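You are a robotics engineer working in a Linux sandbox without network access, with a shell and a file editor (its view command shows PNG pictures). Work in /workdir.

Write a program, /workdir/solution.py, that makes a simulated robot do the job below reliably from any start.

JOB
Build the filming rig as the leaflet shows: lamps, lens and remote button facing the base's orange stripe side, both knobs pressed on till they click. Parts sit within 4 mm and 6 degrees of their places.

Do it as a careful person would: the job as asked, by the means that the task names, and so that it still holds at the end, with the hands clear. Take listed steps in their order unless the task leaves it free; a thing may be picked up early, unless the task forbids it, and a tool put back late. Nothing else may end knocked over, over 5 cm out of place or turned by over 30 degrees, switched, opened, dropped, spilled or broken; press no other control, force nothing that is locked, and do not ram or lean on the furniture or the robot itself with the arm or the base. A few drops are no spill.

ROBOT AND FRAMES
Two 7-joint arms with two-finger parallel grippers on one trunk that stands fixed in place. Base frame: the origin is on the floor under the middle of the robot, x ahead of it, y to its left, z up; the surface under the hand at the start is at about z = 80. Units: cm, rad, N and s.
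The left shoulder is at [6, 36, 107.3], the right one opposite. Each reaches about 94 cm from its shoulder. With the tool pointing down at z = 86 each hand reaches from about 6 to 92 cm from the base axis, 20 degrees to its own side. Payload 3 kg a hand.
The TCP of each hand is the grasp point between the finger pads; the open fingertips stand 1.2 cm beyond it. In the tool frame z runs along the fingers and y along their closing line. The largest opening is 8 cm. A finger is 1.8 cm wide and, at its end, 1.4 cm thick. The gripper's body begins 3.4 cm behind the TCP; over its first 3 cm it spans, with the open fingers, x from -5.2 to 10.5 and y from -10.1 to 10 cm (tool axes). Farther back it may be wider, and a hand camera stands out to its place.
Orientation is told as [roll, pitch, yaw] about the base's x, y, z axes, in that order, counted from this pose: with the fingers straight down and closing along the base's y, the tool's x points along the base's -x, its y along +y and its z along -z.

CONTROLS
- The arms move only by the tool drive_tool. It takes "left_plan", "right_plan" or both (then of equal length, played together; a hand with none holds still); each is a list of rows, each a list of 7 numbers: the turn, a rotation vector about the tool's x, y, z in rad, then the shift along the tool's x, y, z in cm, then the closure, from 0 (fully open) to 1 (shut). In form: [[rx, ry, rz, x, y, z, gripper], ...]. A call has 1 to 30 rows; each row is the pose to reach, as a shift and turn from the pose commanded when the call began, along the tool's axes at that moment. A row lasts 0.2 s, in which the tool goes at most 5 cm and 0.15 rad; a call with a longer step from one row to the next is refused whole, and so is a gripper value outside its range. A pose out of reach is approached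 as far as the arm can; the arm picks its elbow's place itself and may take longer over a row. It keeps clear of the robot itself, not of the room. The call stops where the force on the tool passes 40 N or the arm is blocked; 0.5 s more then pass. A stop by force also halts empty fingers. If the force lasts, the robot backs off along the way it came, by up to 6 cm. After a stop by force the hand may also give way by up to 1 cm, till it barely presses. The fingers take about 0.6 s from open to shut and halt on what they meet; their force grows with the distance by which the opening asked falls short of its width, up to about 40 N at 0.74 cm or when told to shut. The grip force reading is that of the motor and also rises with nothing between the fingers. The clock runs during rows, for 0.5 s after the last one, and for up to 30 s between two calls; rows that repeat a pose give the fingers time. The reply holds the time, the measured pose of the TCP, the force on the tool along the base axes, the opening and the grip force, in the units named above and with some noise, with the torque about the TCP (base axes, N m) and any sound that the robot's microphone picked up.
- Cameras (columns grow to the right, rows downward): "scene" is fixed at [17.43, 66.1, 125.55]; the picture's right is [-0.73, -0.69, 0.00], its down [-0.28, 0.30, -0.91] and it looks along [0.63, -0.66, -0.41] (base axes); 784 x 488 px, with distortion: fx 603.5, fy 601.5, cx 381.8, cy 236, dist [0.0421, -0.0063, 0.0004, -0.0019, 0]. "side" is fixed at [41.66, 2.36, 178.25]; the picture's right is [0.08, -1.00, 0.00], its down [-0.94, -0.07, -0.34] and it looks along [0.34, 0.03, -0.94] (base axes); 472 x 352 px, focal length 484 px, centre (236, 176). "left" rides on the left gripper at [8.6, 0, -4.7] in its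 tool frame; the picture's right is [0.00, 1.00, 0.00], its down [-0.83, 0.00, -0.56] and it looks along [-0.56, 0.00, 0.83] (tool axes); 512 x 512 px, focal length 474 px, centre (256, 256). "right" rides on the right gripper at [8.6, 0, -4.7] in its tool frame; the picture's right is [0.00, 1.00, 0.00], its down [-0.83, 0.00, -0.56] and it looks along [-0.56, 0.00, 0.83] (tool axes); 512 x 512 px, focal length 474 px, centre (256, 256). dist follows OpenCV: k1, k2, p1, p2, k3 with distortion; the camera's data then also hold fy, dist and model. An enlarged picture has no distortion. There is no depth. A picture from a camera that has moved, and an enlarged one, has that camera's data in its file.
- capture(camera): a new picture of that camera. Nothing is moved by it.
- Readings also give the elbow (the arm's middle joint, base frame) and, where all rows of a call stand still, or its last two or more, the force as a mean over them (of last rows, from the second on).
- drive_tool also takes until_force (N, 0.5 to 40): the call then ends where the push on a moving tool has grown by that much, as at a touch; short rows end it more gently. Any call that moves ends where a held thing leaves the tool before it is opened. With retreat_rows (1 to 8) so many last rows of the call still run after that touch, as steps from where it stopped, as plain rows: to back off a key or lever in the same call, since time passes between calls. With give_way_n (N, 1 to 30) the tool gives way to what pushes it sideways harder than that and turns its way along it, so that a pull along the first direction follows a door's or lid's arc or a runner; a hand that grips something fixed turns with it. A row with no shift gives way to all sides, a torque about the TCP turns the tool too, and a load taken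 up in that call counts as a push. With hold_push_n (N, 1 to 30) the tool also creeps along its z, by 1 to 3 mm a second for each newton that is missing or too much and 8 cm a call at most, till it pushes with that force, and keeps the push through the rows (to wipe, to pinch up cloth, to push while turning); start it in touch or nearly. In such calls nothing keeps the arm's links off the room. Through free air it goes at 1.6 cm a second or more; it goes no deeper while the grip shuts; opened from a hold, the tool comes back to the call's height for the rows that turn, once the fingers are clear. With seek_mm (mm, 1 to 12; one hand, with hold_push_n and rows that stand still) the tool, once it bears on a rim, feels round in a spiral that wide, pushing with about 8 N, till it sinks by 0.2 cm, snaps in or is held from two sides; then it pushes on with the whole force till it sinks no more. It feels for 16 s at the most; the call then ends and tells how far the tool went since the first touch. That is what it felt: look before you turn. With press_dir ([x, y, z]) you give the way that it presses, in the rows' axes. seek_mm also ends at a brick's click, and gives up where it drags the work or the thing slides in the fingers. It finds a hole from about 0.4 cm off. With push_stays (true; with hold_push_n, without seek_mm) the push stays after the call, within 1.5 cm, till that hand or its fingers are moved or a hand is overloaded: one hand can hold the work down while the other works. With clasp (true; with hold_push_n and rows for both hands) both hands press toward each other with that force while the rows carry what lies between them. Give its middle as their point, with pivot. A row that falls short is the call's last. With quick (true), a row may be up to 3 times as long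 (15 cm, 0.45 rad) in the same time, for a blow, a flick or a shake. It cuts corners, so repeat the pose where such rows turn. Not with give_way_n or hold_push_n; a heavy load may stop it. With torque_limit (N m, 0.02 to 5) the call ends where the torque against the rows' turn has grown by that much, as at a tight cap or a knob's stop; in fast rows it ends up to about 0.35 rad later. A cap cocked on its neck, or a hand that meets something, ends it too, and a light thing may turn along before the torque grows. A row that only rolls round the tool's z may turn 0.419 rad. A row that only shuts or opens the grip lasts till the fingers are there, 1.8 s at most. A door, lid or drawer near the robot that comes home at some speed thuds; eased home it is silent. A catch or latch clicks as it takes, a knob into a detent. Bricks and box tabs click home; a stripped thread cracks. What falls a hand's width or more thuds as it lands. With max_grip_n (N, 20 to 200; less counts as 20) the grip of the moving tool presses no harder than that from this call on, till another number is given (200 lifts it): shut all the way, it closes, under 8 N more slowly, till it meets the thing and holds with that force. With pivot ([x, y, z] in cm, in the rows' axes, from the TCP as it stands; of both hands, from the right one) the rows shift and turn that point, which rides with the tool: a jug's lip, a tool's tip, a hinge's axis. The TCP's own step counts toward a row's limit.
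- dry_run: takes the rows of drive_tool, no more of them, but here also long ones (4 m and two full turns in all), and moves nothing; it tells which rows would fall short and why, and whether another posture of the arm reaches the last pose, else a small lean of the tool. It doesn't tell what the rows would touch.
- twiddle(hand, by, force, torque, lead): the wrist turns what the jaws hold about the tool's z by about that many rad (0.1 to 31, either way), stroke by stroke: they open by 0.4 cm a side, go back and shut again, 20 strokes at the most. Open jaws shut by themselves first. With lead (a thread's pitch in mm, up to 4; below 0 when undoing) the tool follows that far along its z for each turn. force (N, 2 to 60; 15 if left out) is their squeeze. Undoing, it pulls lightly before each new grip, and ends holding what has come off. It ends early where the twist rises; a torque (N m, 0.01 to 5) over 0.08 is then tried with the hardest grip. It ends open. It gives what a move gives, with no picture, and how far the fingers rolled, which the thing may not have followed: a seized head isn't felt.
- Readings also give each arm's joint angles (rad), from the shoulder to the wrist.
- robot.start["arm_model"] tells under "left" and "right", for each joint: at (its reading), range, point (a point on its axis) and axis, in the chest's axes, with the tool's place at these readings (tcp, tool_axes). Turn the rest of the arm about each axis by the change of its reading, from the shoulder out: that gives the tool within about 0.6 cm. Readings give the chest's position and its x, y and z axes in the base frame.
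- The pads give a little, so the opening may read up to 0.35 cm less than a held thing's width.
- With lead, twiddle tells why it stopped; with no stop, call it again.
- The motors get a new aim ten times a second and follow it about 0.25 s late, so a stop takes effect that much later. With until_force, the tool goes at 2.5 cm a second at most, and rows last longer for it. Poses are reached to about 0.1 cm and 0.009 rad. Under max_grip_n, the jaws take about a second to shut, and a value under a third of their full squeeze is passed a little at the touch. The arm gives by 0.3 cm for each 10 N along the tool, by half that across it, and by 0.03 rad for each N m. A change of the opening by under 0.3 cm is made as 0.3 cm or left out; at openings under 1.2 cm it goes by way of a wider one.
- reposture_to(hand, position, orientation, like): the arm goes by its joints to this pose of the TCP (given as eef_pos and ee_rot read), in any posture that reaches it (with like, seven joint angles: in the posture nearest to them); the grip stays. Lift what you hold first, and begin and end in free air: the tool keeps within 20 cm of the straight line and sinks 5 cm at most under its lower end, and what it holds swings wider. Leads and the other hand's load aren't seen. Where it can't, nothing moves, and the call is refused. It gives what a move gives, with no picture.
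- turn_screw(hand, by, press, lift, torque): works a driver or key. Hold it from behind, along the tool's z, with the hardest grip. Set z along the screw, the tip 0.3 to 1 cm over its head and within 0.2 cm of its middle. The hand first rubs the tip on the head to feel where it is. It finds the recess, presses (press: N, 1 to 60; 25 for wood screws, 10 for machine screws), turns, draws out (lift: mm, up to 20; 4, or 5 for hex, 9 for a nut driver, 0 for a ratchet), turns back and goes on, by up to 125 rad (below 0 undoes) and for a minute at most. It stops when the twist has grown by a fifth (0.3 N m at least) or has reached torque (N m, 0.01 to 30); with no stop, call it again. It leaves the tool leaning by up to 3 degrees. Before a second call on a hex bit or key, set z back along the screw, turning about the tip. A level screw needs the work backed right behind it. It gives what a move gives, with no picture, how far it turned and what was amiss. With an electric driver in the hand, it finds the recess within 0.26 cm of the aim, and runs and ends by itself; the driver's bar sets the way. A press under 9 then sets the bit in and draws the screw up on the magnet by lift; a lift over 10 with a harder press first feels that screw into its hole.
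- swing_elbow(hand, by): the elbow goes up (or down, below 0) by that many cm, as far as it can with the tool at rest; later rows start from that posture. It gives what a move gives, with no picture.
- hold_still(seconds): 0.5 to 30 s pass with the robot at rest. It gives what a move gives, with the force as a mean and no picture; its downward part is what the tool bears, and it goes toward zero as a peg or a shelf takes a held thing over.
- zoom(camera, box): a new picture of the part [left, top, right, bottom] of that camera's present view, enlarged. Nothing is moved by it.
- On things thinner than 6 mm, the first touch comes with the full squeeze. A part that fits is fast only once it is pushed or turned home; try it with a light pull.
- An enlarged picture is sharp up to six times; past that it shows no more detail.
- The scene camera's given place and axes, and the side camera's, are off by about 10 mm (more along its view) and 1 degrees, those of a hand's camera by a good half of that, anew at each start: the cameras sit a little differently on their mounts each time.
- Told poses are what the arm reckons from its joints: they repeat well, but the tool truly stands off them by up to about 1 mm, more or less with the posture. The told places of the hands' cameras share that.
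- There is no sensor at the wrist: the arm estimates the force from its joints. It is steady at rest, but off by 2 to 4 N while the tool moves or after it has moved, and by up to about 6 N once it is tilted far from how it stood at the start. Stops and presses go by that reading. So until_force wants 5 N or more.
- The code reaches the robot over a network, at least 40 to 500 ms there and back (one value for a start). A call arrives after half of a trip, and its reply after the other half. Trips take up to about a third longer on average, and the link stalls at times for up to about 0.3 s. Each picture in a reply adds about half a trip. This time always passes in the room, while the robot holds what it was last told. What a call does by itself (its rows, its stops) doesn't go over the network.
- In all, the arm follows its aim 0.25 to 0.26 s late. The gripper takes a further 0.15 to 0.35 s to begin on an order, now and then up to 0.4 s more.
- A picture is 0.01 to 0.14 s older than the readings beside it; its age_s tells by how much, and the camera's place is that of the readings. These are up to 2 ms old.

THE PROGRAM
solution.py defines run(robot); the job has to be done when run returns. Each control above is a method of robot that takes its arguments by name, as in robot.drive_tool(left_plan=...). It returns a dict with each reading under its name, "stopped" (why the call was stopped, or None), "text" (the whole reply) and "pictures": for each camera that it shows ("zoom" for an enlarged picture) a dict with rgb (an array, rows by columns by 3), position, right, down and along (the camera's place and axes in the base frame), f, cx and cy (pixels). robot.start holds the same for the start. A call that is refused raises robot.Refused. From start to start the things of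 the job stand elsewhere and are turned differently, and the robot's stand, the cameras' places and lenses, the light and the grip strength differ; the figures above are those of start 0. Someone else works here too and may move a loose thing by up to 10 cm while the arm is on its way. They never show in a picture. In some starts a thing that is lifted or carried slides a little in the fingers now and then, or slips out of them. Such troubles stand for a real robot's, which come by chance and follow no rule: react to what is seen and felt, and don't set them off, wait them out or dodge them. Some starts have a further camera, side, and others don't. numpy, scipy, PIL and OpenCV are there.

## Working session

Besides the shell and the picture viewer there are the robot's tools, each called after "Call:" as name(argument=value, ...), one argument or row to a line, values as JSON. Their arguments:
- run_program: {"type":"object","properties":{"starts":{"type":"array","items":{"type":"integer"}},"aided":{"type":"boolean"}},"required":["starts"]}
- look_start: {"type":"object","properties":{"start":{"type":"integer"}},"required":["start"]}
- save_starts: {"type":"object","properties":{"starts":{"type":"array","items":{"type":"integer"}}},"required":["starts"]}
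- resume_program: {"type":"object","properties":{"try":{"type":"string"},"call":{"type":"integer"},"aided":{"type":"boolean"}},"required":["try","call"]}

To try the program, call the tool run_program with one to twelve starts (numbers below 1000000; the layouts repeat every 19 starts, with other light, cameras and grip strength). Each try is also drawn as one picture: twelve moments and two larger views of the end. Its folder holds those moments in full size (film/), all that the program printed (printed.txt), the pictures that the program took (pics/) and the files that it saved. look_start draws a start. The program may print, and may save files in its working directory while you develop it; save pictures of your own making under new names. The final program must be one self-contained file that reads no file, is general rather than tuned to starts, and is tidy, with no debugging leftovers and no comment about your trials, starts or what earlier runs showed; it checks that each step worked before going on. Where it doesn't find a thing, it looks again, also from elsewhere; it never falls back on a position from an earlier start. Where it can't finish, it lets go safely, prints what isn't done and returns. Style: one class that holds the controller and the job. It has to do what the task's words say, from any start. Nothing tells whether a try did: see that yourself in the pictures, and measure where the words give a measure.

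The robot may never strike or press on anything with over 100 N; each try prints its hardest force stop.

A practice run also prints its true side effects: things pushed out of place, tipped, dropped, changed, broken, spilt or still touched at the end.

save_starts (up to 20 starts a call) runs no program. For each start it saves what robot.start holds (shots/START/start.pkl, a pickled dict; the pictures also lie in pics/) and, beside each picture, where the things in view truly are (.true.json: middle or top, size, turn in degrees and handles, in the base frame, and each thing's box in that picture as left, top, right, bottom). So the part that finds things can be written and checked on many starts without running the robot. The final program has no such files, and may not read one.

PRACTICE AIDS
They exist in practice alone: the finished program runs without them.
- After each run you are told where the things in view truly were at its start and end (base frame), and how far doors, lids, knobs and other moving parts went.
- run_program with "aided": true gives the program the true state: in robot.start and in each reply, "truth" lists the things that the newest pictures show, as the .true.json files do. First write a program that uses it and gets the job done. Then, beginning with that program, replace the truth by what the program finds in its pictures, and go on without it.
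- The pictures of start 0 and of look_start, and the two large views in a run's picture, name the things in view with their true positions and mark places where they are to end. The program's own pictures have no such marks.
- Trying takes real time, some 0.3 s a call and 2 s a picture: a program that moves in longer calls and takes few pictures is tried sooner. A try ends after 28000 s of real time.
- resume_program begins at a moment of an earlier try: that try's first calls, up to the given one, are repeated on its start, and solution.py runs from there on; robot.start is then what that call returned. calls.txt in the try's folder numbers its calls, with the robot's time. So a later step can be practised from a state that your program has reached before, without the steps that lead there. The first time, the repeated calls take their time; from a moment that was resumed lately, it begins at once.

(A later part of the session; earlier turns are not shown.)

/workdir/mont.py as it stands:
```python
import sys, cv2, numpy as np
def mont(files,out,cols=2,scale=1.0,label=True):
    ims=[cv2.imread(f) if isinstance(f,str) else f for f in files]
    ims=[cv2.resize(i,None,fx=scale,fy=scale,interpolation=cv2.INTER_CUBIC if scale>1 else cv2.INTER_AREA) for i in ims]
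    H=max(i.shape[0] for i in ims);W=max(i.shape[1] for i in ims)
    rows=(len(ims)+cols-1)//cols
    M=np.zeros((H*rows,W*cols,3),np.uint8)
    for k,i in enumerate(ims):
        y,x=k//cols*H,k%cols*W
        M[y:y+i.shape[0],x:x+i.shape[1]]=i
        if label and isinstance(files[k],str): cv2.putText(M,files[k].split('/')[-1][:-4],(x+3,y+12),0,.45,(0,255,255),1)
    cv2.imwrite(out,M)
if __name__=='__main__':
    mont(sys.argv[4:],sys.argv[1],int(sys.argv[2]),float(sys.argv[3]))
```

```bash
cd /workdir && grep -E "PLAN|DONE|EXC in adv|FOUND|DROP|accept|reject|pick|< drag|hold_push_n': 7|REFUSED" runs/019_start5/trace.txt | cut -c1-190 | head -120
```

```text
[1055.9 c415]   reject orange filter q0.03 e-20 [72.8  5.8 93.1] 
[1055.9 c415]   reject orange filter q0.09 e-25 [ 73.2 -17.4 101.3] 
[1068.3 c421]   accept orange filter q0.62 e108 [ 80.5 -26.4  82.3] err [ 0.01 -0.08 -0.04] tilt 116/116
[1068.3 c421]   pick orange filter 3 0.45 cpu 13
[1089.5 c425]   accept orange filter q0.64 e186 [ 80.5 -26.4  82.3] err [-0.02 -0.09 -0.01] tilt 116/116
[1089.5 c425]   pick orange filter 5 0.42000000000000004 cpu 19
[1089.5 c425] FOUND orange filter [ 80.48 -26.39  82.29] [ -0.5 116.1  -1.5] cpu 37 err [-0.02 -0.09 -0.01] tilt 116/116
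[1124.5 c429] drive r 17 {'hold_push_n': 7} [79.89, -35.33, 83.56] F [0.4, 1.0, 0.0] w 0.0 j [0.3, 1.0, -0.5, 1.2, 0.5, 1.2, 0.0] 
[1130.1 c430] < drag True
[1130.1 c430] EXC in advance RuntimeError('no grasp brings the orange filter to its place')
[1158.6 c439]   reject orange filter q0.08 e-23 [ 71.7   7.9 100.2] 
[1158.6 c439]   reject orange filter q0.05 e-26 [ 72.9 -16.2  95.4] 
[1172.7 c445]   accept orange filter q0.60 e100 [ 80.4 -33.1  81.9] err [ 0.13 -0.05 -0.07] tilt 95/96
[1172.7 c445]   pick orange filter 3 0.45 cpu 10
[1190.6 c449]   accept orange filter q0.67 e196 [ 80.4 -33.1  81.9] err [ 0.13 -0.06 -0.07] tilt 95/96
[1190.6 c449]   pick orange filter 5 0.42000000000000004 cpu 14
[1190.6 c449] FOUND orange filter [ 80.43 -33.06  81.93] [-115.2   50.4 -112.3] cpu 27 err [ 0.13 -0.06 -0.07] tilt 95/96
[1219.6 c453] drive r 7 {'hold_push_n': 7} [77.09, -35.15, 82.53] F [2.3, 1.8, 1.9] w 0.0 j [0.2, 0.8, -0.3, 1.6, 0.3, 0.7, -1.9] 
[1223.1 c454] < drag True
[1223.1 c454] EXC in advance RuntimeError('no grasp brings the orange filter to its place')
[1251.8 c464]   reject orange filter q0.03 e-20 [72.7  5.8 93.1] 
[1251.8 c464]   reject orange filter q0.11 e-25 [ 73.3 -16.4 101.2] 
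[1266.0 c470]   accept orange filter q0.67 e128 [ 79.9 -33.2  81.8] err [ 0.1  -0.02 -0.05] tilt 90/92
[1266.0 c470]   pick orange filter 3 0.45 cpu 11
[1285.0 c474]   accept orange filter q0.69 e211 [ 79.9 -33.2  81.8] err [ 0.05 -0.02  0.01] tilt 90/91
[1285.0 c474]   pick orange filter 5 0.42000000000000004 cpu 20
[1285.0 c474] FOUND orange filter [ 79.85 -33.22  81.81] [-111.3   38.7 -112.4] cpu 34 err [ 0.05 -0.02  0.01] tilt 90/91
[1321.6 c479] drive r 7 {'hold_push_n': 7} [75.95, -35.55, 82.16] F [2.4, 1.2, 2.1] w 0.0 j [0.1, 0.8, -0.2, 1.6, 0.6, 0.7, -2.2] 
[1325.0 c480] < drag True
[1325.0 c480] EXC in advance RuntimeError('no grasp brings the orange filter to its place')
[1355.3 c490]   reject orange filter q0.08 e-23 [ 71.9   7.4 100.5] 
[1355.3 c490]   reject orange filter q0.10 e-26 [ 73.9 -16.1 101.2] 
[1369.8 c496]   accept orange filter q0.66 e119 [ 79.8 -33.4  81.7] err [ 0.15 -0.05 -0.14] tilt 90/92
[1369.8 c496]   pick orange filter 3 0.45 cpu 17
[1394.8 c500]   accept orange filter q0.69 e207 [ 79.7 -33.3  81.7] err [ 0.11 -0.04 -0.07] tilt 90/91
[1394.8 c500]   pick orange filter 5 0.42000000000000004 cpu 24
[1394.8 c500] FOUND orange filter [ 79.71 -33.34  81.73] [29.4 87.1 18.7] cpu 46 err [ 0.11 -0.04 -0.07] tilt 90/91
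[1431.6 c504] drive r 7 {'hold_push_n': 7} [75.88, -35.34, 82.51] F [0.8, 0.7, 1.2] w 0.0 j [0.2, 0.8, -0.3, 1.6, 0.7, 0.9, -0.2] 
[1435.1 c505] < drag True
[1435.1 c505] EXC in advance RuntimeError('no grasp brings the orange filter to its place')
[1463.1 c514]   reject orange filter q0.06 e-28 [ 72.    7.3 100.6] 
[1463.1 c514]   reject orange filter q0.09 e-28 [ 73.5 -16.2 101.4] 
[1477.9 c520]   accept orange filter q0.68 e126 [ 79.5 -33.7  81.6] err [ 0.13 -0.06 -0.09] tilt 90/91
[1477.9 c520]   pick orange filter 3 0.45 cpu 17
[1502.4 c524]   accept orange filter q0.71 e221 [ 79.5 -33.7  81.7] err [ 0.09 -0.07 -0.05] tilt 90/91
[1502.4 c524]   pick orange filter 5 0.42000000000000004 cpu 22
[1502.4 c524] FOUND orange filter [ 79.49 -33.67  81.65] [-112.9   35.5 -113.9] cpu 43 err [ 0.09 -0.07 -0.05] tilt 90/91
[1540.4 c528] drive r 4 {'hold_push_n': 7} [77.95, -34.81, 82.98] F [2.4, 1.2, 1.8] w 0.0 j [0.1, 0.8, -0.1, 1.5, 0.2, 0.8, -1.6] 
[1543.3 c529] < drag True
[1543.3 c529] EXC in advance RuntimeError('no grasp brings the orange filter to its place')
[1573.7 c539]   reject orange filter q0.05 e-26 [72.8  5.8 95.3] 
[1573.7 c539]   reject orange filter q0.10 e-27 [ 73.5 -16.3 101.4] 
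[1588.2 c545]   accept orange filter q0.69 e129 [ 79.3 -33.8  81.6] err [ 0.05 -0.08 -0.07] tilt 90/91
[1588.2 c545]   pick orange filter 3 0.45 cpu 14
[1610.0 c549]   accept orange filter q0.72 e217 [ 79.2 -33.8  81.6] err [ 0.04 -0.07 -0.05] tilt 90/91
[1610.0 c549]   pick orange filter 5 0.42000000000000004 cpu 19
[1610.0 c549] FOUND orange filter [ 79.24 -33.77  81.65] [25.8 87.7 17.1] cpu 38 err [ 0.04 -0.07 -0.05] tilt 90/91
[1646.3 c553] drive r 4 {'hold_push_n': 7} [77.26, -34.95, 82.89] F [0.7, 0.0, 1.1] w 0.0 j [0.1, 0.8, -0.1, 1.5, 0.3, 0.8, -1.7] 
[1649.2 c554] < drag True
[1649.2 c554] EXC in advance RuntimeError('no grasp brings the orange filter to its place')
[1680.0 c564]   reject orange filter q0.05 e-26 [ 72.9 -16.2  95.4] 
[1680.0 c564]   reject orange filter q0.06 e-26 [72.7  5.8 93.1] 
[1694.8 c570]   accept orange filter q0.69 e130 [ 79.2 -33.8  81.6] err [ 0.03 -0.08 -0.14] tilt 90/91
[1694.8 c570]   pick orange filter 3 0.45 cpu 17
[1719.1 c574]   accept orange filter q0.73 e224 [ 79.2 -33.8  81.6] err [ 0.02 -0.08 -0.13] tilt 90/91
[1719.1 c574]   pick orange filter 5 0.42000000000000004 cpu 28
[1719.1 c574] FOUND orange filter [ 79.22 -33.78  81.57] [25.6 87.6 17.6] cpu 49 err [ 0.02 -0.08 -0.13] tilt 90/91
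[1756.2 c578] drive r 4 {'hold_push_n': 7} [77.3, -34.45, 83.34] F [1.3, 1.6, 1.4] w 0.0 j [0.2, 0.8, -0.3, 1.5, 0.3, 0.9, -0.3] 
[1759.0 c579] < drag True
[1759.0 c579] EXC in advance RuntimeError('no grasp brings the orange filter to its place')
[1786.7 c588]   reject orange filter q0.10 e-22 [ 71.8   7.3 101.3] 
[1786.7 c588]   reject orange filter q0.07 e-25 [ 73.5 -16.8  99. ] 
[1801.7 c594]   accept orange filter q0.69 e128 [ 79.1 -33.8  81.6] err [ 0.03 -0.03 -0.03] tilt 90/91
[1801.7 c594]   pick orange filter 3 0.45 cpu 14
[1823.6 c598]   accept orange filter q0.73 e228 [ 79.1 -33.8  81.6] err [ 0.04 -0.03 -0.03] tilt 90/91
[1823.6 c598]   pick orange filter 5 0.42000000000000004 cpu 28
[1823.6 c598] FOUND orange filter [ 79.14 -33.83  81.57] [-114.3   32.8 -115.1] cpu 46 err [ 0.04 -0.03 -0.03] tilt 90/91
[1860.3 c602] drive r 4 {'hold_push_n': 7} [77.56, -35.74, 82.63] F [1.2, 1.2, -0.1] w 0.0 j [0.1, 0.8, -0.2, 1.7, 0.5, 0.6, -0.4] 
[1863.2 c603] < drag True
[1863.2 c603] EXC in advance RuntimeError('no grasp brings the orange filter to its place')
[1891.8 c612]   reject orange filter q0.02 e-20 [72.7  5.8 93.1] 
[1891.8 c612]   reject orange filter q0.10 e-26 [ 73.3 -17.3 101.3] 
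[1906.8 c618]   reject orange filter q0.40 e40 [ 79.1 -34.   80.6] 
[1906.8 c618]   reject orange filter q0.40 e39 [ 79.2 -34.1  80.6] 
[1906.8 c618]   reject orange filter q0.39 e37 [ 79.1 -34.   80.6] 
[1906.8 c618]   reject orange filter q0.37 e26 [ 79.  -34.2  80.8] 
[1906.8 c618]   reject orange filter q0.35 e18 [ 79.1 -34.2  80.7] 
[1906.8 c618]   reject orange filter q0.34 e18 [ 78.8 -34.1  81. ] 
[1906.8 c618]   reject orange filter q0.24 e-16 [ 78.1 -34.   81.8] 
[1906.8 c618]   reject orange filter q0.15 e-42 [ 75.9 -33.   84.2] 
[1906.8 c618]   reject orange filter q0.14 e-46 [ 76.2 -33.2  84.4] 
[1906.8 c618]   reject orange filter q0.07 e-64 [ 73.4 -30.1  86.7] 
[1906.8 c618]   pick orange filter 3 0.45 cpu 13
[1935.8 c625]   reject orange filter q0.37 e13 [ 75.  -30.9  84.7] 
[1935.8 c625]   reject orange filter q0.35 e11 [ 75.6 -31.4  84.2] 
[1935.8 c625]   reject orange filter q0.34 e9 [ 79.1 -35.1  80.6] 
[1935.8 c625]   reject orange filter q0.37 e9 [ 77.6 -33.6  84.4] 
[1935.8 c625]   reject orange filter q0.34 e9 [ 79.  -35.1  80.6] 
[1935.8 c625]   reject orange filter q0.32 e8 [ 78.9 -35.1  80.6] 
[1935.8 c625]   reject orange filter q0.31 e7 [ 78.8 -35.   80.7] 
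[1935.8 c625]   reject orange filter q0.30 e6 [ 78.8 -35.   80.6] 
[1935.8 c625]   reject orange filter q0.26 e1 [ 74.9 -31.4  84. ] 
[1935.8 c625]   reject orange filter q0.21 e-4 [ 73.  -30.   85.9] 
[1935.8 c625]   reject orange filter q0.14 e-5 [ 78.2 -32.4  84.1] 
[1935.8 c625]   reject orange filter q0.20 e-5 [ 74.9 -31.2  84.2] 
[1935.8 c625]   reject orange filter q0.17 e-9 [ 74.1 -29.9  86.3] 
[1935.8 c625]   reject orange filter q0.06 e-11 [ 77.1 -32.4  82.1] 
[1935.8 c625]   pick orange filter 3 0.45 cpu 10
[1956.7 c631]   pick orange filter 3 0.45 cpu 0
[1974.2 c639]   pick orange filter 3 0.45 cpu 1
[1986.1 c644]   reject orange filter q0.45 e40 [ 79.2 -34.1  80.5] 
[1986.1 c644]   reject orange filter q0.43 e36 [ 79.2 -34.   80.6] 
[1986.1 c644]   reject orange filter q0.41 e31 [ 79.4 -34.2  80.2] 
[1986.1 c644]   reject orange filter q0.38 e23 [ 79.  -34.2  81. ] 
[1986.1 c644]   reject orange filter q0.29 e3 [ 78.5 -33.8  81.7] 
[1986.1 c644]   reject orange filter q0.22 e-11 [ 74.6 -32.2  82.3] 
[1986.1 c644]   reject orange filter q0.19 e-20 [ 77.  -33.2  83.6] 
[1986.1 c644]   reject orange filter q0.10 e-37 [ 75.2 -33.4  84.4] 
[1986.1 c644]   pick orange filter 2 0.52 cpu 9
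[2002.8 c648]   reject orange filter q0.39 e26 [ 79.1 -34.   80.6] 
```

```bash
cd /workdir && grep -E "picture|FOUND|drive r .*(hold_push|until)" runs/019_start5/trace.txt | cut -c1-150 | sed -n 1,40p | awk '{printf "%s; ", $0} END {print ""}' | sed 's/\[ *[0-9.]* c//g' | cut -c1-2200; grep -E "PLAN|DONE|EXC in adv|FOUND|< " runs/019_start5/trace.txt | awk -F'[][]' '{split($2,a," "); if (a[1]>1900) print}' | cut -c1-170
```

```text
413] picture 13; 415] picture 14; 417] picture 15; 419] picture 16; 421] picture 17; 423] picture 18; 425] picture 19; 425] FOUND orange filter [ 80.48 -26.39  82.29] [ -0.5 116.1  -1.5] cpu 37 err [-0.02 -0.09 -0.01] tilt 116/116; 428] drive r 16 {'until_force': 6} [79.93, -25.37, 84.14] F [0.0, 0.5, 1.2] w 0.0 j [0.4, 1.0, -0.5, 1.1, 0.5, 1.2, 0.2] stopped in row 15 (r; 429] drive r 17 {'hold_push_n': 7} [79.89, -35.33, 83.56] F [0.4, 1.0, 0.0] w 0.0 j [0.3, 1.0, -0.5, 1.2, 0.5, 1.2, 0.0] ; 431] drive r 9 {'until_force': 20} [80.3, -35.47, 90.01] F [0.1, 1.3, -0.9] w 0.0 j [0.3, 0.9, -0.5, 1.1, 0.4, 1.3, 0.0] ; 433] picture 20; 435] picture 21; 437] picture 22; 439] picture 23; 441] picture 24; 443] picture 25; 445] picture 26; 447] picture 27; 449] picture 28; 449] FOUND orange filter [ 80.43 -33.06  81.93] [-115.2   50.4 -112.3] cpu 27 err [ 0.13 -0.06 -0.07] tilt 95/96; 452] drive r 16 {'until_force': 6} [80.57, -33.27, 83.81] F [1.7, 1.1, 0.9] w 0.0 j [0.2, 0.9, -0.3, 1.4, 0.3, 0.8, -1.8] stopped in row 14 (; 453] drive r 7 {'hold_push_n': 7} [77.09, -35.15, 82.53] F [2.3, 1.8, 1.9] w 0.0 j [0.2, 0.8, -0.3, 1.6, 0.3, 0.7, -1.9] ; 455] drive r 9 {'until_force': 20} [76.74, -35.29, 88.97] F [0.8, 1.0, 0.2] w 0.0 j [0.2, 0.7, -0.3, 1.6, 0.3, 0.8, -1.8] ; 458] picture 29; 460] picture 30; 462] picture 31; 464] picture 32; 466] picture 33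; 468] picture 34; 470] picture 35; 472] picture 36; 474] picture 37; 474] FOUND orange filter [ 79.85 -33.22  81.81] [-111.3   38.7 -112.4] cpu 34 err [ 0.05 -0.02  0.01] tilt 90/91; 478] drive r 16 {'until_force': 6} [79.43, -33.6, 83.48] F [0.0, 0.7, 0.7] w 0.0 j [0.1, 0.8, -0.2, 1.5, 0.5, 0.8, -2.1] stopped in row 14 (r; 479] drive r 7 {'hold_push_n': 7} [75.95, -35.55, 82.16] F [2.4, 1.2, 2.1] w 0.0 j [0.1, 0.8, -0.2, 1.6, 0.6, 0.7, -2.2] ; 481] drive r 9 {'until_force': 20} [75.5, -36.55, 88.42] F [0.8, 0.7, -0.2] w 0.0 j [0.1, 0.6, -0.2, 1.7, 0.5, 0.8, -2.1] ; 484] picture 38; 486] picture 39; 488] picture 40; 
[2036.9 c656] FOUND orange filter [ 79.22 -34.01  80.61] [124.8  -6.6 124. ] cpu 70 err [ 0.12 -0.01  0.01] tilt 90/90
[2036.9 c657] PLAN orange filter right cost 23.6 w2.4  [-1.13  0.    7.2 ] [0. 0.] -6 3.9 -> [  0. -89.] 0 15.6 cpu 4.5
[2060.3 c663] < take True
[2110.2 c674] < insert True
[2114.5 c677] EXC in advance RuntimeError('the orange filter does not seem to be in its seat')
[2128.7 c682] < recover 
[2145.9 c686] < find_in_seat False
[2189.4 c697] FOUND orange filter [72.82 10.56 83.54] [ -82.3  -85.9 -110. ] cpu 50 err [ 0.02 -0.04  0.14] tilt 92/93
[2237.2 c702] < drag True
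[2237.2 c702] EXC in advance RuntimeError('no grasp brings the orange filter to its place')
[2247.6 c707] < recover 
[2263.0 c711] < find_in_seat False
[2302.9 c723] FOUND orange filter [72.79 10.55 83.49] [-64.9  65.9  22.6] cpu 41 err [-0.01 -0.05  0.09] tilt 92/92
[2350.9 c728] < drag True
[2350.9 c728] EXC in advance RuntimeError('no grasp brings the orange filter to its place')
[2361.5 c733] < recover 
[2375.9 c737] < find_in_seat False
[2408.7 c749] FOUND orange filter [72.28 10.17 82.57] [-35.6  82.5  37.6] cpu 26 err [ 0.08 -0.03  0.07] tilt 87/88
[2408.7 c750] PLAN orange filter left cost 11.1 w2.4  [1.13 0.   7.5 ] [-16.  15.] -133 4.4 -> [ -0. -63.] -181 21.0 cpu 4.1
[2445.2 c757] < take True
[2453.6 c760] < insert False
[2453.6 c761] PLAN orange filter left cost 4.5 w2.4  [ 1.199 -0.016  7.844] [ -0. -63.] -180 20.2 -> [ -1. -51.] -182 20.1 cpu 0.9
[2471.4 c766] < insert True
[2474.9 c769] DONE orange filter [0. 0. 0.] [0. 0. 0.] abs [73.09  5.78 95.37] [ 0.   3.  -0.1]
[2485.2 c772] PLAN blue filter right cost 2.2 w0.3  [0.  0.  7.9] [1. 7.] 84 11.8 -> [-0.  3.] 90 8.2 cpu 1.3
[2496.2 c778] < take True
[2513.0 c783] < insert True
[2516.6 c786] DONE blue filter [0. 0. 0.] [0. 0. 0.] abs [ 73.06 -16.23  95.55] [-0.   3.5  0.2]
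[2531.8 c788] PLAN right knob left cost 3.5 w1.8 STATION [52.  6. 80.] [0.  0.  1.7] [-0.  0.] -4 23.9 -> [ 0. -0.] -30 25.8 cpu 10.5
[2542.3 c794] < take True
[2553.1 c801] < stand 
[2563.3 c803] PLAN right knob right cost 1.4 w1.8  [0.  0.  1.7] [-0. -0.] 30 18.5 -> [-0.  4.] 0 6.5 cpu 6.3
[2574.4 c809] < take True
[2592.1 c818] < stand 
[2592.1 c818] < set_down 
[2592.1 c818] EXC in advance RuntimeError('the knob or the right lamp is not where it was')
[2603.3 c823] < recover 
[2616.4 c825] PLAN orange filter left cost 5.2 w2.4  [-0.233  0.     8.269] [  0. -10.] 2 9.1 -> [  0. -12.] -1 9.8 cpu 2.5
[2628.2 c831] < take True
[2641.7 c836] < insert True
[2645.3 c839] DONE orange filter [0. 0. 0.] [0. 0. 0.] abs [73.09  6.   95.32] [-0.1  3.6 -0.2]
[2655.6 c841] PLAN right knob right cost 1.3 w1.8  [0.  0.  1.7] [ 0. -0.] 1 16.5 -> [-0.  4.] -1 6.4 cpu 5.1
[2666.4 c847] < take True
[2683.8 c856] < stand 
[2683.8 c856] < set_down 
[2683.8 c856] EXC in advance RuntimeError('the knob or the right lamp is not where it was')
[2695.0 c861] < recover 
[2695.0 c862] PLAN right knob right cost 1.3 w1.8  [0.  0.  1.7] [-0. -0.] 0 16.5 -> [-0.  4.] -1 6.4 cpu 5.5
[2719.7 c868] < take True
[2737.7 c877] < stand 
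[2737.7 c877] < set_down 
[2737.7 c877] EXC in advance RuntimeError('the knob or the right lamp is not where it was')
[2748.9 c882] < recover 
[2748.9 c883] PLAN right knob right cost 1.8 w1.8  [0.  0.  1.7] [  7. -13.] 30 21.2 -> [ -0. -11.] -1 11.8 cpu 5.5
[2773.6 c889] < take True
[2786.5 c894] < insert True
[2789.4 c895] < press_knob 
[2792.9 c898] DONE right knob [0. 0. 0.] [0. 0. 0.] abs [ 74.85 -16.06  98.  ] [-0.1  3.6  0.1]
[2798.7 c900] PLAN left knob left cost 1.4 w1.8  [0.  0.  1.7] [-0. -0.] -11 18.0 -> [0. 3.] -1 3.4 cpu 1.1
[2809.8 c906] < take True
[2822.2 c911] < insert True
[2824.9 c912] < press_knob 
[2828.5 c915] DONE left knob [0. 0. 0.] [0. 0. 0.] abs [74.89  5.98 97.87] [-0.2  3.5 -0.2]
```

```bash
cd /workdir && awk '/c657\]/,/c682\]/' runs/019_start5/trace.txt | cut -c1-210 | grep -v "obs" | head -50; echo ...; awk '/c809\] < take/,/c825\]/' runs/019_start5/trace.txt | cut -c1-170 | head -60
```

```text
[2036.9 c657] PLAN orange filter right cost 23.6 w2.4  [-1.13  0.    7.2 ] [0. 0.] -6 3.9 -> [  0. -89.] 0 15.6 cpu 4.5
[2036.9 c658] drive r 7  [82.48, -34.42, 88.68] F [0.2, 0.6, 0.6] w 3.72 j [0.2, 0.9, -0.3, 1.1, 0.3, 1.1, 0.0] 
[2053.5 c659] picture 107
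[2053.5 c659]   trk orange filter True err [0.04 0.02 0.08] tilt 90/90
[2053.5 c660] drive r 2  [82.46, -34.32, 84.33] F [0.2, 0.5, -0.2] w 3.72 j [0.2, 1.0, -0.3, 1.1, 0.3, 1.0, 0.0] 
[2055.6 c661] drive r 6 {'until_force': 10} [82.44, -34.26, 81.84] F [-0.4, 1.5, 3.0] w 3.72 j [0.2, 1.0, -0.3, 1.1, 0.3, 1.0, 0.0] 
[2057.6 c662] drive r 1  [82.44, -34.31, 81.86] F [0.4, -0.4, 3.6] w 2.28 j [0.2, 1.0, -0.3, 1.1, 0.3, 1.0, 0.0] 
[2059.0 c663] drive r 2  [82.42, -34.27, 84.31] F [0.6, 1.1, -1.7] w 2.28 j [0.2, 1.0, -0.3, 1.2, 0.3, 1.0, 0.0] 
[2060.3 c663] < take True
[2060.3 c664] drive r 23  [72.05, 5.67, 109.0] F [-0.8, -1.7, 0.5] w 2.28 j [1.6, 1.5, -1.5, 1.8, 0.2, -0.2, 1.3] 
[2065.8 c665] picture 108
[2065.8 c665]   trk orange filter True err [ 0.15 -0.01  0.22] tilt 2/2
[2065.8 c665]   trk base None err [ 0.09 -0.11 -0.03] tilt 0/0
[2065.8 c665]   trk lamp None err [ 0.05 -0.22  0.06] tilt 1/1
[2065.8 c666] drive r 10 {'until_force': 10} [71.74, 5.69, 105.49] F [0.1, -1.1, 1.6] w 2.28 j [1.6, 1.6, -1.5, 1.8, 0.2, -0.2, 1.4] 
[2069.5 c667] picture 109
[2069.5 c667]   trk orange filter True err [0.15 0.   0.15] tilt 1/2
[2069.5 c667]   trk base None err [ 0.09 -0.11 -0.03] tilt 0/0
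[2069.5 c667]   trk lamp None err [ 0.05 -0.22  0.06] tilt 1/1
[2069.5 c668] drive r 29 {'until_force': 8} [71.78, 5.71, 103.99] F [-0.9, -1.4, 2.8] w 2.32 j [1.6, 1.6, -1.6, 1.8, -0.2, -0.2, 1.9] stopped in row 8 (right hand): the force on the to
[2073.6 c669] drive r 2 {'hold_push_n': 10, 'seek_mm': 3} [71.67, 5.73, 103.66] F [0.0, -4.1, 8.6] w 2.32 j [1.7, 1.6, -1.6, 1.8, -0.2, -0.2, 1.8]  the right tool went since the first touch: [-0.03, 0.0, -0.26]
[2091.0 c670] drive r 3  [71.69, 5.79, 105.67] F [0.3, -1.9, -0.1] w 2.32 j [1.7, 1.6, -1.6, 1.8, -0.2, -0.1, 1.8] 
[2092.5 c671] drive r 3 {'until_force': 10} [71.86, 5.85, 105.71] F [-0.9, -1.3, 0.4] w 2.32 j [1.6, 1.6, -1.6, 1.8, -0.2, -0.2, 1.8] 
[2093.9 c672] picture 110
[2093.9 c672]   trk orange filter True err [0.11 0.05 0.17] tilt 8/7
[2093.9 c672]   trk base None err [ 0.09 -0.11 -0.03] tilt 0/0
[2093.9 c672]   trk lamp None err [-0.05 -0.22  0.06] tilt 3/1
[2093.9 c673] drive r 29 {'until_force': 8} [72.48, 5.74, 103.91] F [-0.1, -1.5, 0.8] w 2.28 j [1.6, 1.6, -1.6, 1.8, -0.2, -0.2, 1.8] stopped in row 8 (right hand): the force on the to
[2097.4 c674] drive r 2 {'hold_push_n': 10, 'seek_mm': 4} [72.22, 5.97, 98.3] F [-3.8, -1.0, 1.5] w 2.28 j [1.6, 1.7, -1.5, 1.8, -0.1, -0.2, 1.8]  right hand out of reach, approached as far as the arm can: row 
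[2110.2 c674] < insert True
[2110.2 c675] drive r 1  [72.42, 5.84, 98.7] F [-0.5, -0.2, -0.1] w 3.57 j [1.6, 1.7, -1.6, 1.8, -0.3, -0.2, 2.0]  heard: thud
[2112.4 c676] drive r 6  [65.36, 5.82, 98.83] F [-0.5, -0.8, 0.4] w 3.57 j [1.8, 1.7, -1.6, 2.0, -0.3, -0.2, 2.0] 
[2114.5 c677] picture 111
[2114.5 c677]   trk base None err [ 0.09 -0.11 -0.03] tilt 0/0
[2114.5 c677]   trk orange filter False err [-0.01 -4.83 11.9 ] tilt 92/1 BIG
[2114.5 c677] EXC in advance RuntimeError('the orange filter does not seem to be in its seat')
[2114.5 c678] drive r 9 {'until_force': 20} [61.38, 5.8, 98.86] F [0.7, -1.9, 0.6] w 3.57 j [2.0, 1.7, -1.5, 2.1, 0.1, -0.2, 1.6] 
[2119.0 c679] drive r 20  [63.95, 7.94, 113.0] F [0.4, 0.5, -0.5] w 8.02 j [1.1, 0.7, -0.7, 1.0, 0.5, 1.5, 1.3] 
[2123.9 c680] picture 112
[2123.9 c681] drive r 16  [65.74, -19.7, 112.92] F [0.4, 0.9, -0.8] w 8.02 j [0.9, 0.2, -0.7, 1.7, 0.2, 1.3, -0.7] 
[2128.7 c682] picture 113
...
[2574.4 c809] < take True
[2574.4 c810] drive r 16  [75.21, -16.13, 104.46] F [0.6, 0.5, 0.1] w 1.67 j [0.6, 0.7, -0.6, 1.2, 0.4, 1.4, 0.1] 
[2578.6 c811] picture 152
[2578.6 c811]   obs knob q0.37 s0.70 d[ 0.04 -0.01  0.05] [-0.1 -0.3  0. ] sd[0.08 0.02 0.06]
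[2578.6 c811]   obs knob q0.37 s0.70 d[ 0.03 -0.01  0.06] [-0.1 -0.5  0. ] sd[0.12 0.02 0.11]
[2578.6 c811]   obs knob q0.37 s0.70 d[ 0.03 -0.01  0.06] [-0.1 -0.5  0. ] sd[0.12 0.02 0.11]
[2578.6 c811]   trk knob False err [ 0.07 -0.02  0.02] tilt 4/3
[2578.6 c811]   obs base q0.57 s0.29 d[-0.03  0.07  0.04] [-0.  0. -0.] sd[0.01 0.02 0.05]
[2578.6 c811]   obs base q0.57 s0.29 d[-0.03  0.07  0.05] [-0.  0. -0.] sd[0.02 0.02 0.05]
[2578.6 c811]   trk base True err [ 0.05 -0.06  0.11] tilt 0/0
[2578.6 c811]   obs lamp q0.83 s0.74 d[-0.02  0.09 -0.11] [-0.   0.  -0.2] sd[0.02 0.01 0.04]
[2578.6 c811]   trk lamp True err [-0.06 -0.06  0.18] tilt 3/4
[2578.6 c812] drive r 12  [62.04, -5.07, 85.25] F [0.5, -0.3, 0.2] w 1.67 j [1.0, 0.6, -0.5, 1.9, 0.4, 0.8, 0.2] 
[2584.1 c813] picture 153
[2584.1 c813]   obs knob q0.43 s0.70 d[ 0.04 -0.01  0.05] [-0.1 -0.2  0. ] sd[0.08 0.02 0.06]
[2584.1 c813]   obs knob q0.43 s0.70 d[ 0.03 -0.01  0.06] [-0.1 -0.3  0. ] sd[0.12 0.02 0.1 ]
[2584.1 c813]   obs knob q0.43 s0.70 d[ 0.03 -0.01  0.06] [-0.1 -0.4  0. ] sd[0.12 0.02 0.1 ]
[2584.1 c813]   trk knob True err [0.07 0.01 0.06] tilt 0/0
[2584.1 c814] drive r 1  [62.02, -5.05, 83.68] F [0.7, 0.4, 0.0] w 1.67 j [0.9, 0.7, -0.5, 1.8, 0.4, 0.7, 0.2] 
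[2586.4 c815] drive r 8 {'until_force': 6} [62.02, -4.98, 82.24] F [1.0, -0.1, 1.4] w 1.67 j [0.9, 0.7, -0.4, 1.8, 0.4, 0.7, 0.2] stopped in row 7 (right hand): the force
[2588.7 c816] drive r 1  [62.02, -4.98, 82.24] F [0.8, 0.0, 1.2] w 2.96 j [0.9, 0.7, -0.4, 1.8, 0.4, 0.7, 0.2] 
[2590.1 c817] drive r 6  [62.08, -5.03, 89.23] F [1.0, 0.5, -0.1] w 2.96 j [1.0, 0.6, -0.5, 1.8, 0.4, 0.8, 0.3] 
[2592.1 c818] picture 154
[2592.1 c818]   obs knob q0.93 s1.00 d[-0.02 -0.02 -0.01] [-0.1 -0.6 -0. ] sd[0.07 0.02 0.11]
[2592.1 c818]   trk knob True err [ 0.03 -0.    0.12] tilt 0/1
[2592.1 c818] < stand 
[2592.1 c818] < set_down 
[2592.1 c818] EXC in insert RuntimeError('the knob or the right lamp is not where it was')
[2592.1 c818] EXC in advance RuntimeError('the knob or the right lamp is not where it was')
[2592.1 c819] drive r 9 {'until_force': 20} [62.07, -5.06, 93.26] F [-0.2, 0.9, -0.3] w 2.96 j [1.0, 0.5, -0.5, 1.8, 0.3, 0.9, 0.3] 
[2595.6 c820] drive r 10  [64.23, 8.1, 113.02] F [0.0, 0.1, 0.0] w 8.02 j [1.0, 0.7, -0.6, 1.0, 0.4, 1.6, 1.4] 
[2598.4 c821] picture 155
[2598.4 c822] drive r 16  [65.75, -19.58, 113.07] F [0.1, 1.1, -0.1] w 8.02 j [0.8, 0.2, -0.6, 1.7, 0.1, 1.3, -0.7] 
[2603.3 c823] picture 156
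[2603.3 c823]   obs base q0.66 s0.64 d[ 0.08 -0.06 -0.07] [ 0.   0.  -0.1] sd[0.02 0.02 0.04]
[2603.3 c823]   obs base q0.66 s0.63 d[ 0.09 -0.07 -0.09] [-0.   0.  -0.1] sd[0.02 0.03 0.05]
[2603.3 c823]   trk base True err [ 0.12 -0.11  0.04] tilt 0/0
[2603.3 c823]   obs base q0.61 s0.63 d[-0.04  0.01 -0.07] [0.  0.  0.1] sd[0.02 0.02 0.05]
[2603.3 c823]   obs base q0.61 s0.63 d[-0.04  0.02 -0.07] [0.  0.  0.1] sd[0.02 0.03 0.05]
[2603.3 c823]   trk base True err [ 0.09 -0.1  -0.03] tilt 0/0
[2603.3 c823]   obs remote q0.71 s0.75 d[0.   0.01 0.01] [-0.5  0.8 -1.3] sd[0.05 0.08 0.08]
[2603.3 c823]   trk remote True err [ 0.07 -0.1   0.2 ] tilt 0/1
[2603.3 c823]   obs remote q0.73 s0.75 d[-0.04 -0.02  0.  ] [ 0.6 -0.2  1.6] sd[0.05 0.07 0.09]
[2603.3 c823]   trk remote True err [ 0.03 -0.15  0.21] tilt 0/0
[2603.3 c823]   obs windshield q0.98 s1.00 d[0.05 0.04 0.05] [ 0.4  0.3 -0. ] sd[0.04 0.05 0.08]
[2603.3 c823]   trk windshield True err [ 0.07 -0.13  0.05] tilt 0/2
[2603.3 c823]   obs windshield q0.94 s1.00 d[-0.04 -0.08 -0.03] [-0.1 -0.4 -0. ] sd[0.04 0.07 0.08]
[2603.3 c823]   trk windshield True err [ 0.01 -0.21  0.02] tilt 0/2
[2603.3 c823]   obs cradle q0.65 s0.56 d[ 0.04 -0.08  0.04] [0.1 0.1 0.5] sd[0.04 0.06 0.08]
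[2603.3 c823]   obs cradle q0.69 s0.57 d[ 0.1  -0.18 -0.08] [-0.3  0.1  0.3] sd[0.11 0.15 0.24]
[2603.3 c823]   trk cradle True err [ 0.17 -0.2   0.01] tilt 0/1
[2603.3 c823]   obs cradle q0.66 s0.57 d[-0.04  0.07 -0.01] [ 0.  -0.6 -0.3] sd[0.04 0.06 0.08]
[2603.3 c823]   obs cradle q0.67 s0.50 d[ 0.04  0.22 -0.19] [ 0.6 -0.5 -0. ] sd[0.1  0.16 0.22]
[2603.3 c823]   trk cradle True err [ 0.11 -0.13  0.  ] tilt 0/1
[2603.3 c823]   obs camera q0.66 s0.81 d[ 0.04 -0.03  0.06] [-0.   0.7 -0. ] sd[0.06 0.07 0.07]
[2603.3 c823]   obs camera q0.69 s0.82 d[0.03 0.06 0.15] [0.8 0.1 0.6] sd[0.12 0.16 0.17]
[2603.3 c823]   trk camera True err [ 0.13 -0.08  0.01] tilt 0/1
[2603.3 c823]   obs camera q0.69 s0.83 d[-0.04  0.   -0.03] [ 0.  -0.1 -0.5] sd[0.05 0.07 0.07]
[2603.3 c823]   obs camera q0.70 s0.83 d[-0.04  0.02 -0.07] [-0.2  0.1 -0.8] sd[0.11 0.17 0.17]
[2603.3 c823]   trk camera True err [ 0.08 -0.07 -0.02] tilt 0/0
```

```bash
cd /workdir && python3 dev/off.py 019_start5 "27 28 107 109 110 152" /tmp/a.png 1 3
```

```text
(no output)
```

View /tmp/a.png

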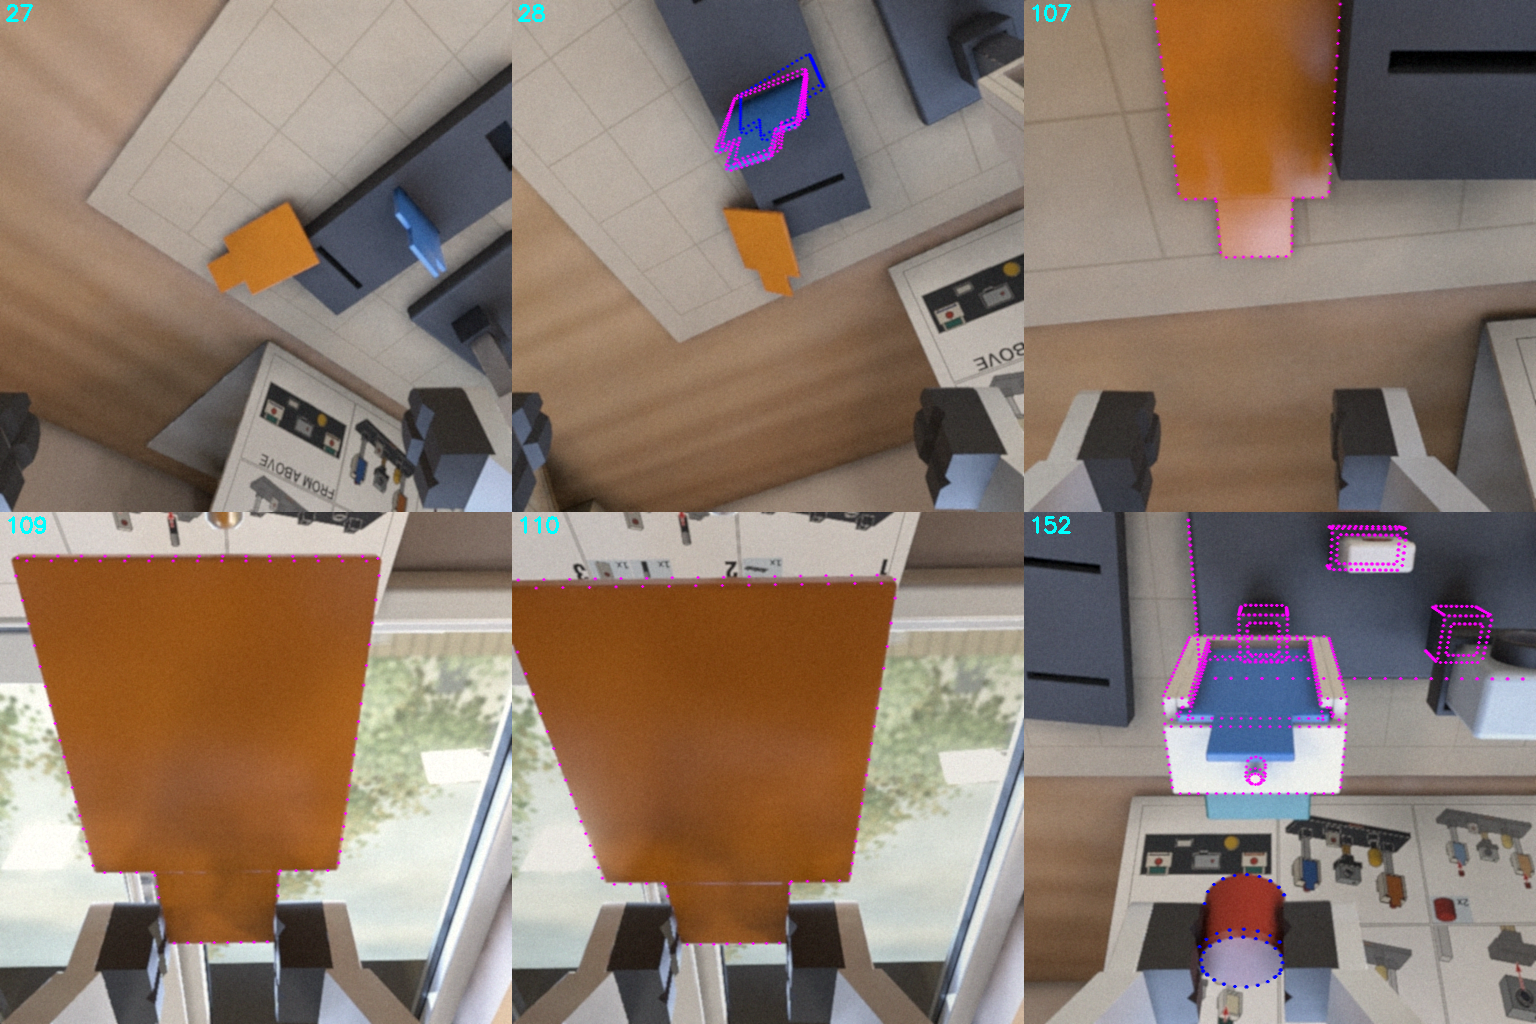

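```bash
cd /workdir && awk '/c823\] picture/,/c825\] PLAN/' runs/019_start5/trace.txt | grep -E "orange|INSP" | cut -c1-170;  awk '/c761\] PLAN/,/c769\] DONE/' runs/019_start5/trace.txt | grep -vE "obs base|obs lamp" | cut -c1-190
```

```text
[2603.3 c823]   obs orange filter q0.57 s0.55 d[0.11 0.07 0.  ] [-1.9 -1.6  0.1] sd[0.05 0.08 0.08]
[2603.3 c823]   obs orange filter q0.72 s0.23 d[ 0.13  0.05 -0.74] [1.4 2.4 2.2] sd[0.25 0.23 0.32]
[2603.3 c823]   trk orange filter True err [ 0.29 -0.19 -0.73] tilt 4/6 BIG
[2603.3 c823]   obs orange filter q0.43 s0.42 d[-0.04  0.07  0.08] [-1.5 -0.9  0.6] sd[0.07 0.09 0.08]
[2603.3 c823]   obs orange filter q0.43 s0.55 d[-0.6   0.19  0.63] [-1.2  2.4 -4.8] sd[0.1  0.27 0.24]
[2603.3 c823]   trk orange filter True err [ 0.19 -0.01 -0.64] tilt 4/5 BIG
[2603.3 c823] INSPECTED open ['orange filter', 'right knob', 'left knob'] lost []
[2616.4 c825] PLAN orange filter left cost 5.2 w2.4  [-0.233  0.     8.269] [  0. -10.] 2 9.1 -> [  0. -12.] -1 9.8 cpu 2.5
[2453.6 c761] PLAN orange filter left cost 4.5 w2.4  [ 1.199 -0.016  7.844] [ -0. -63.] -180 20.2 -> [ -1. -51.] -182 20.1 cpu 0.9
[2453.6 c762] drive l 4  [72.63, 6.0, 109.62] F [1.4, 2.6, -3.8] w 2.28 j [0.4, 0.3, -0.0, 1.8, -1.1, 0.3, -1.8] 
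[2458.2 c763] picture 141
[2458.2 c763]   obs orange filter q0.57 s0.89 d[ 0.01 -0.   -0.01] [-0.  -0.1  0.1] sd[0.01 0.06 0.09]
[2458.2 c763]   obs orange filter q0.57 s0.89 d[ 0.01 -0.01 -0.03] [-0.  -0.1  0.1] sd[0.01 0.06 0.14]
[2458.2 c763]   obs orange filter q0.57 s0.89 d[ 0.01 -0.01 -0.03] [-0.  -0.1  0.1] sd[0.01 0.06 0.14]
[2458.2 c763]   trk orange filter True err [ 0.09 -0.2   0.03] tilt 3/3
[2458.2 c763]   trk base None err [ 0.1  -0.08 -0.03] tilt 0/0
[2458.2 c763]   trk lamp True err [ 0.05 -0.15  0.02] tilt 3/3
[2458.2 c764] drive l 9 {'until_force': 10} [72.51, 5.93, 106.07] F [0.8, 1.7, -0.6] w 2.28 j [0.5, 0.3, -0.1, 1.9, -1.2, 0.3, -1.7] 
[2462.7 c765] picture 142
[2462.7 c765]   obs orange filter q0.55 s0.89 d[-0.   -0.   -0.02] [ 0. -0. -0.] sd[0.01 0.06 0.09]
[2462.7 c765]   obs orange filter q0.55 s0.89 d[-0.   -0.01 -0.04] [-0. -0. -0.] sd[0.01 0.06 0.15]
[2462.7 c765]   obs orange filter q0.55 s0.89 d[-0.   -0.01 -0.04] [-0. -0. -0.] sd[0.01 0.06 0.15]
[2462.7 c765]   trk orange filter True err [-0.01 -0.14 -0.03] tilt 4/4
[2462.7 c765]   trk base None err [ 0.1  -0.08 -0.03] tilt 0/0
[2462.7 c765]   trk lamp True err [ 0.03 -0.15  0.03] tilt 3/3
[2462.7 c766] drive l 29 {'until_force': 8} [72.18, 6.03, 99.27] F [1.4, 2.5, 0.6] w 2.28 j [0.5, 0.4, -0.1, 1.8, -1.4, 0.2, -1.4] stopped in row 29 (left hand): the force on the to
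[2471.4 c766] < insert True
[2471.4 c767] drive l 1  [72.16, 6.04, 99.22] F [1.9, 3.4, -0.8] w 3.57 j [0.5, 0.4, -0.1, 1.8, -1.5, 0.2, -1.4] 
[2472.8 c768] drive l 6  [66.7, 6.15, 103.65] F [1.4, 1.0, 0.1] w 3.57 j [0.5, 0.2, -0.1, 2.0, -1.4, 0.3, -1.4] 
[2474.9 c769] picture 143
[2474.9 c769]   trk base True err [ 0.09 -0.14  0.01] tilt 0/0
[2474.9 c769]   obs orange filter q0.82 s0.53 d[ 0.03  0.02 -0.04] [-0.5  0.8  0.1] sd[0.02 0.07 0.09]
[2474.9 c769]   trk orange filter True err [ 0.07 -0.16  0.03] tilt 4/4
[2474.9 c769] DONE orange filter [0. 0. 0.] [0. 0. 0.] abs [73.09  5.78 95.37] [ 0.   3.  -0.1]
```

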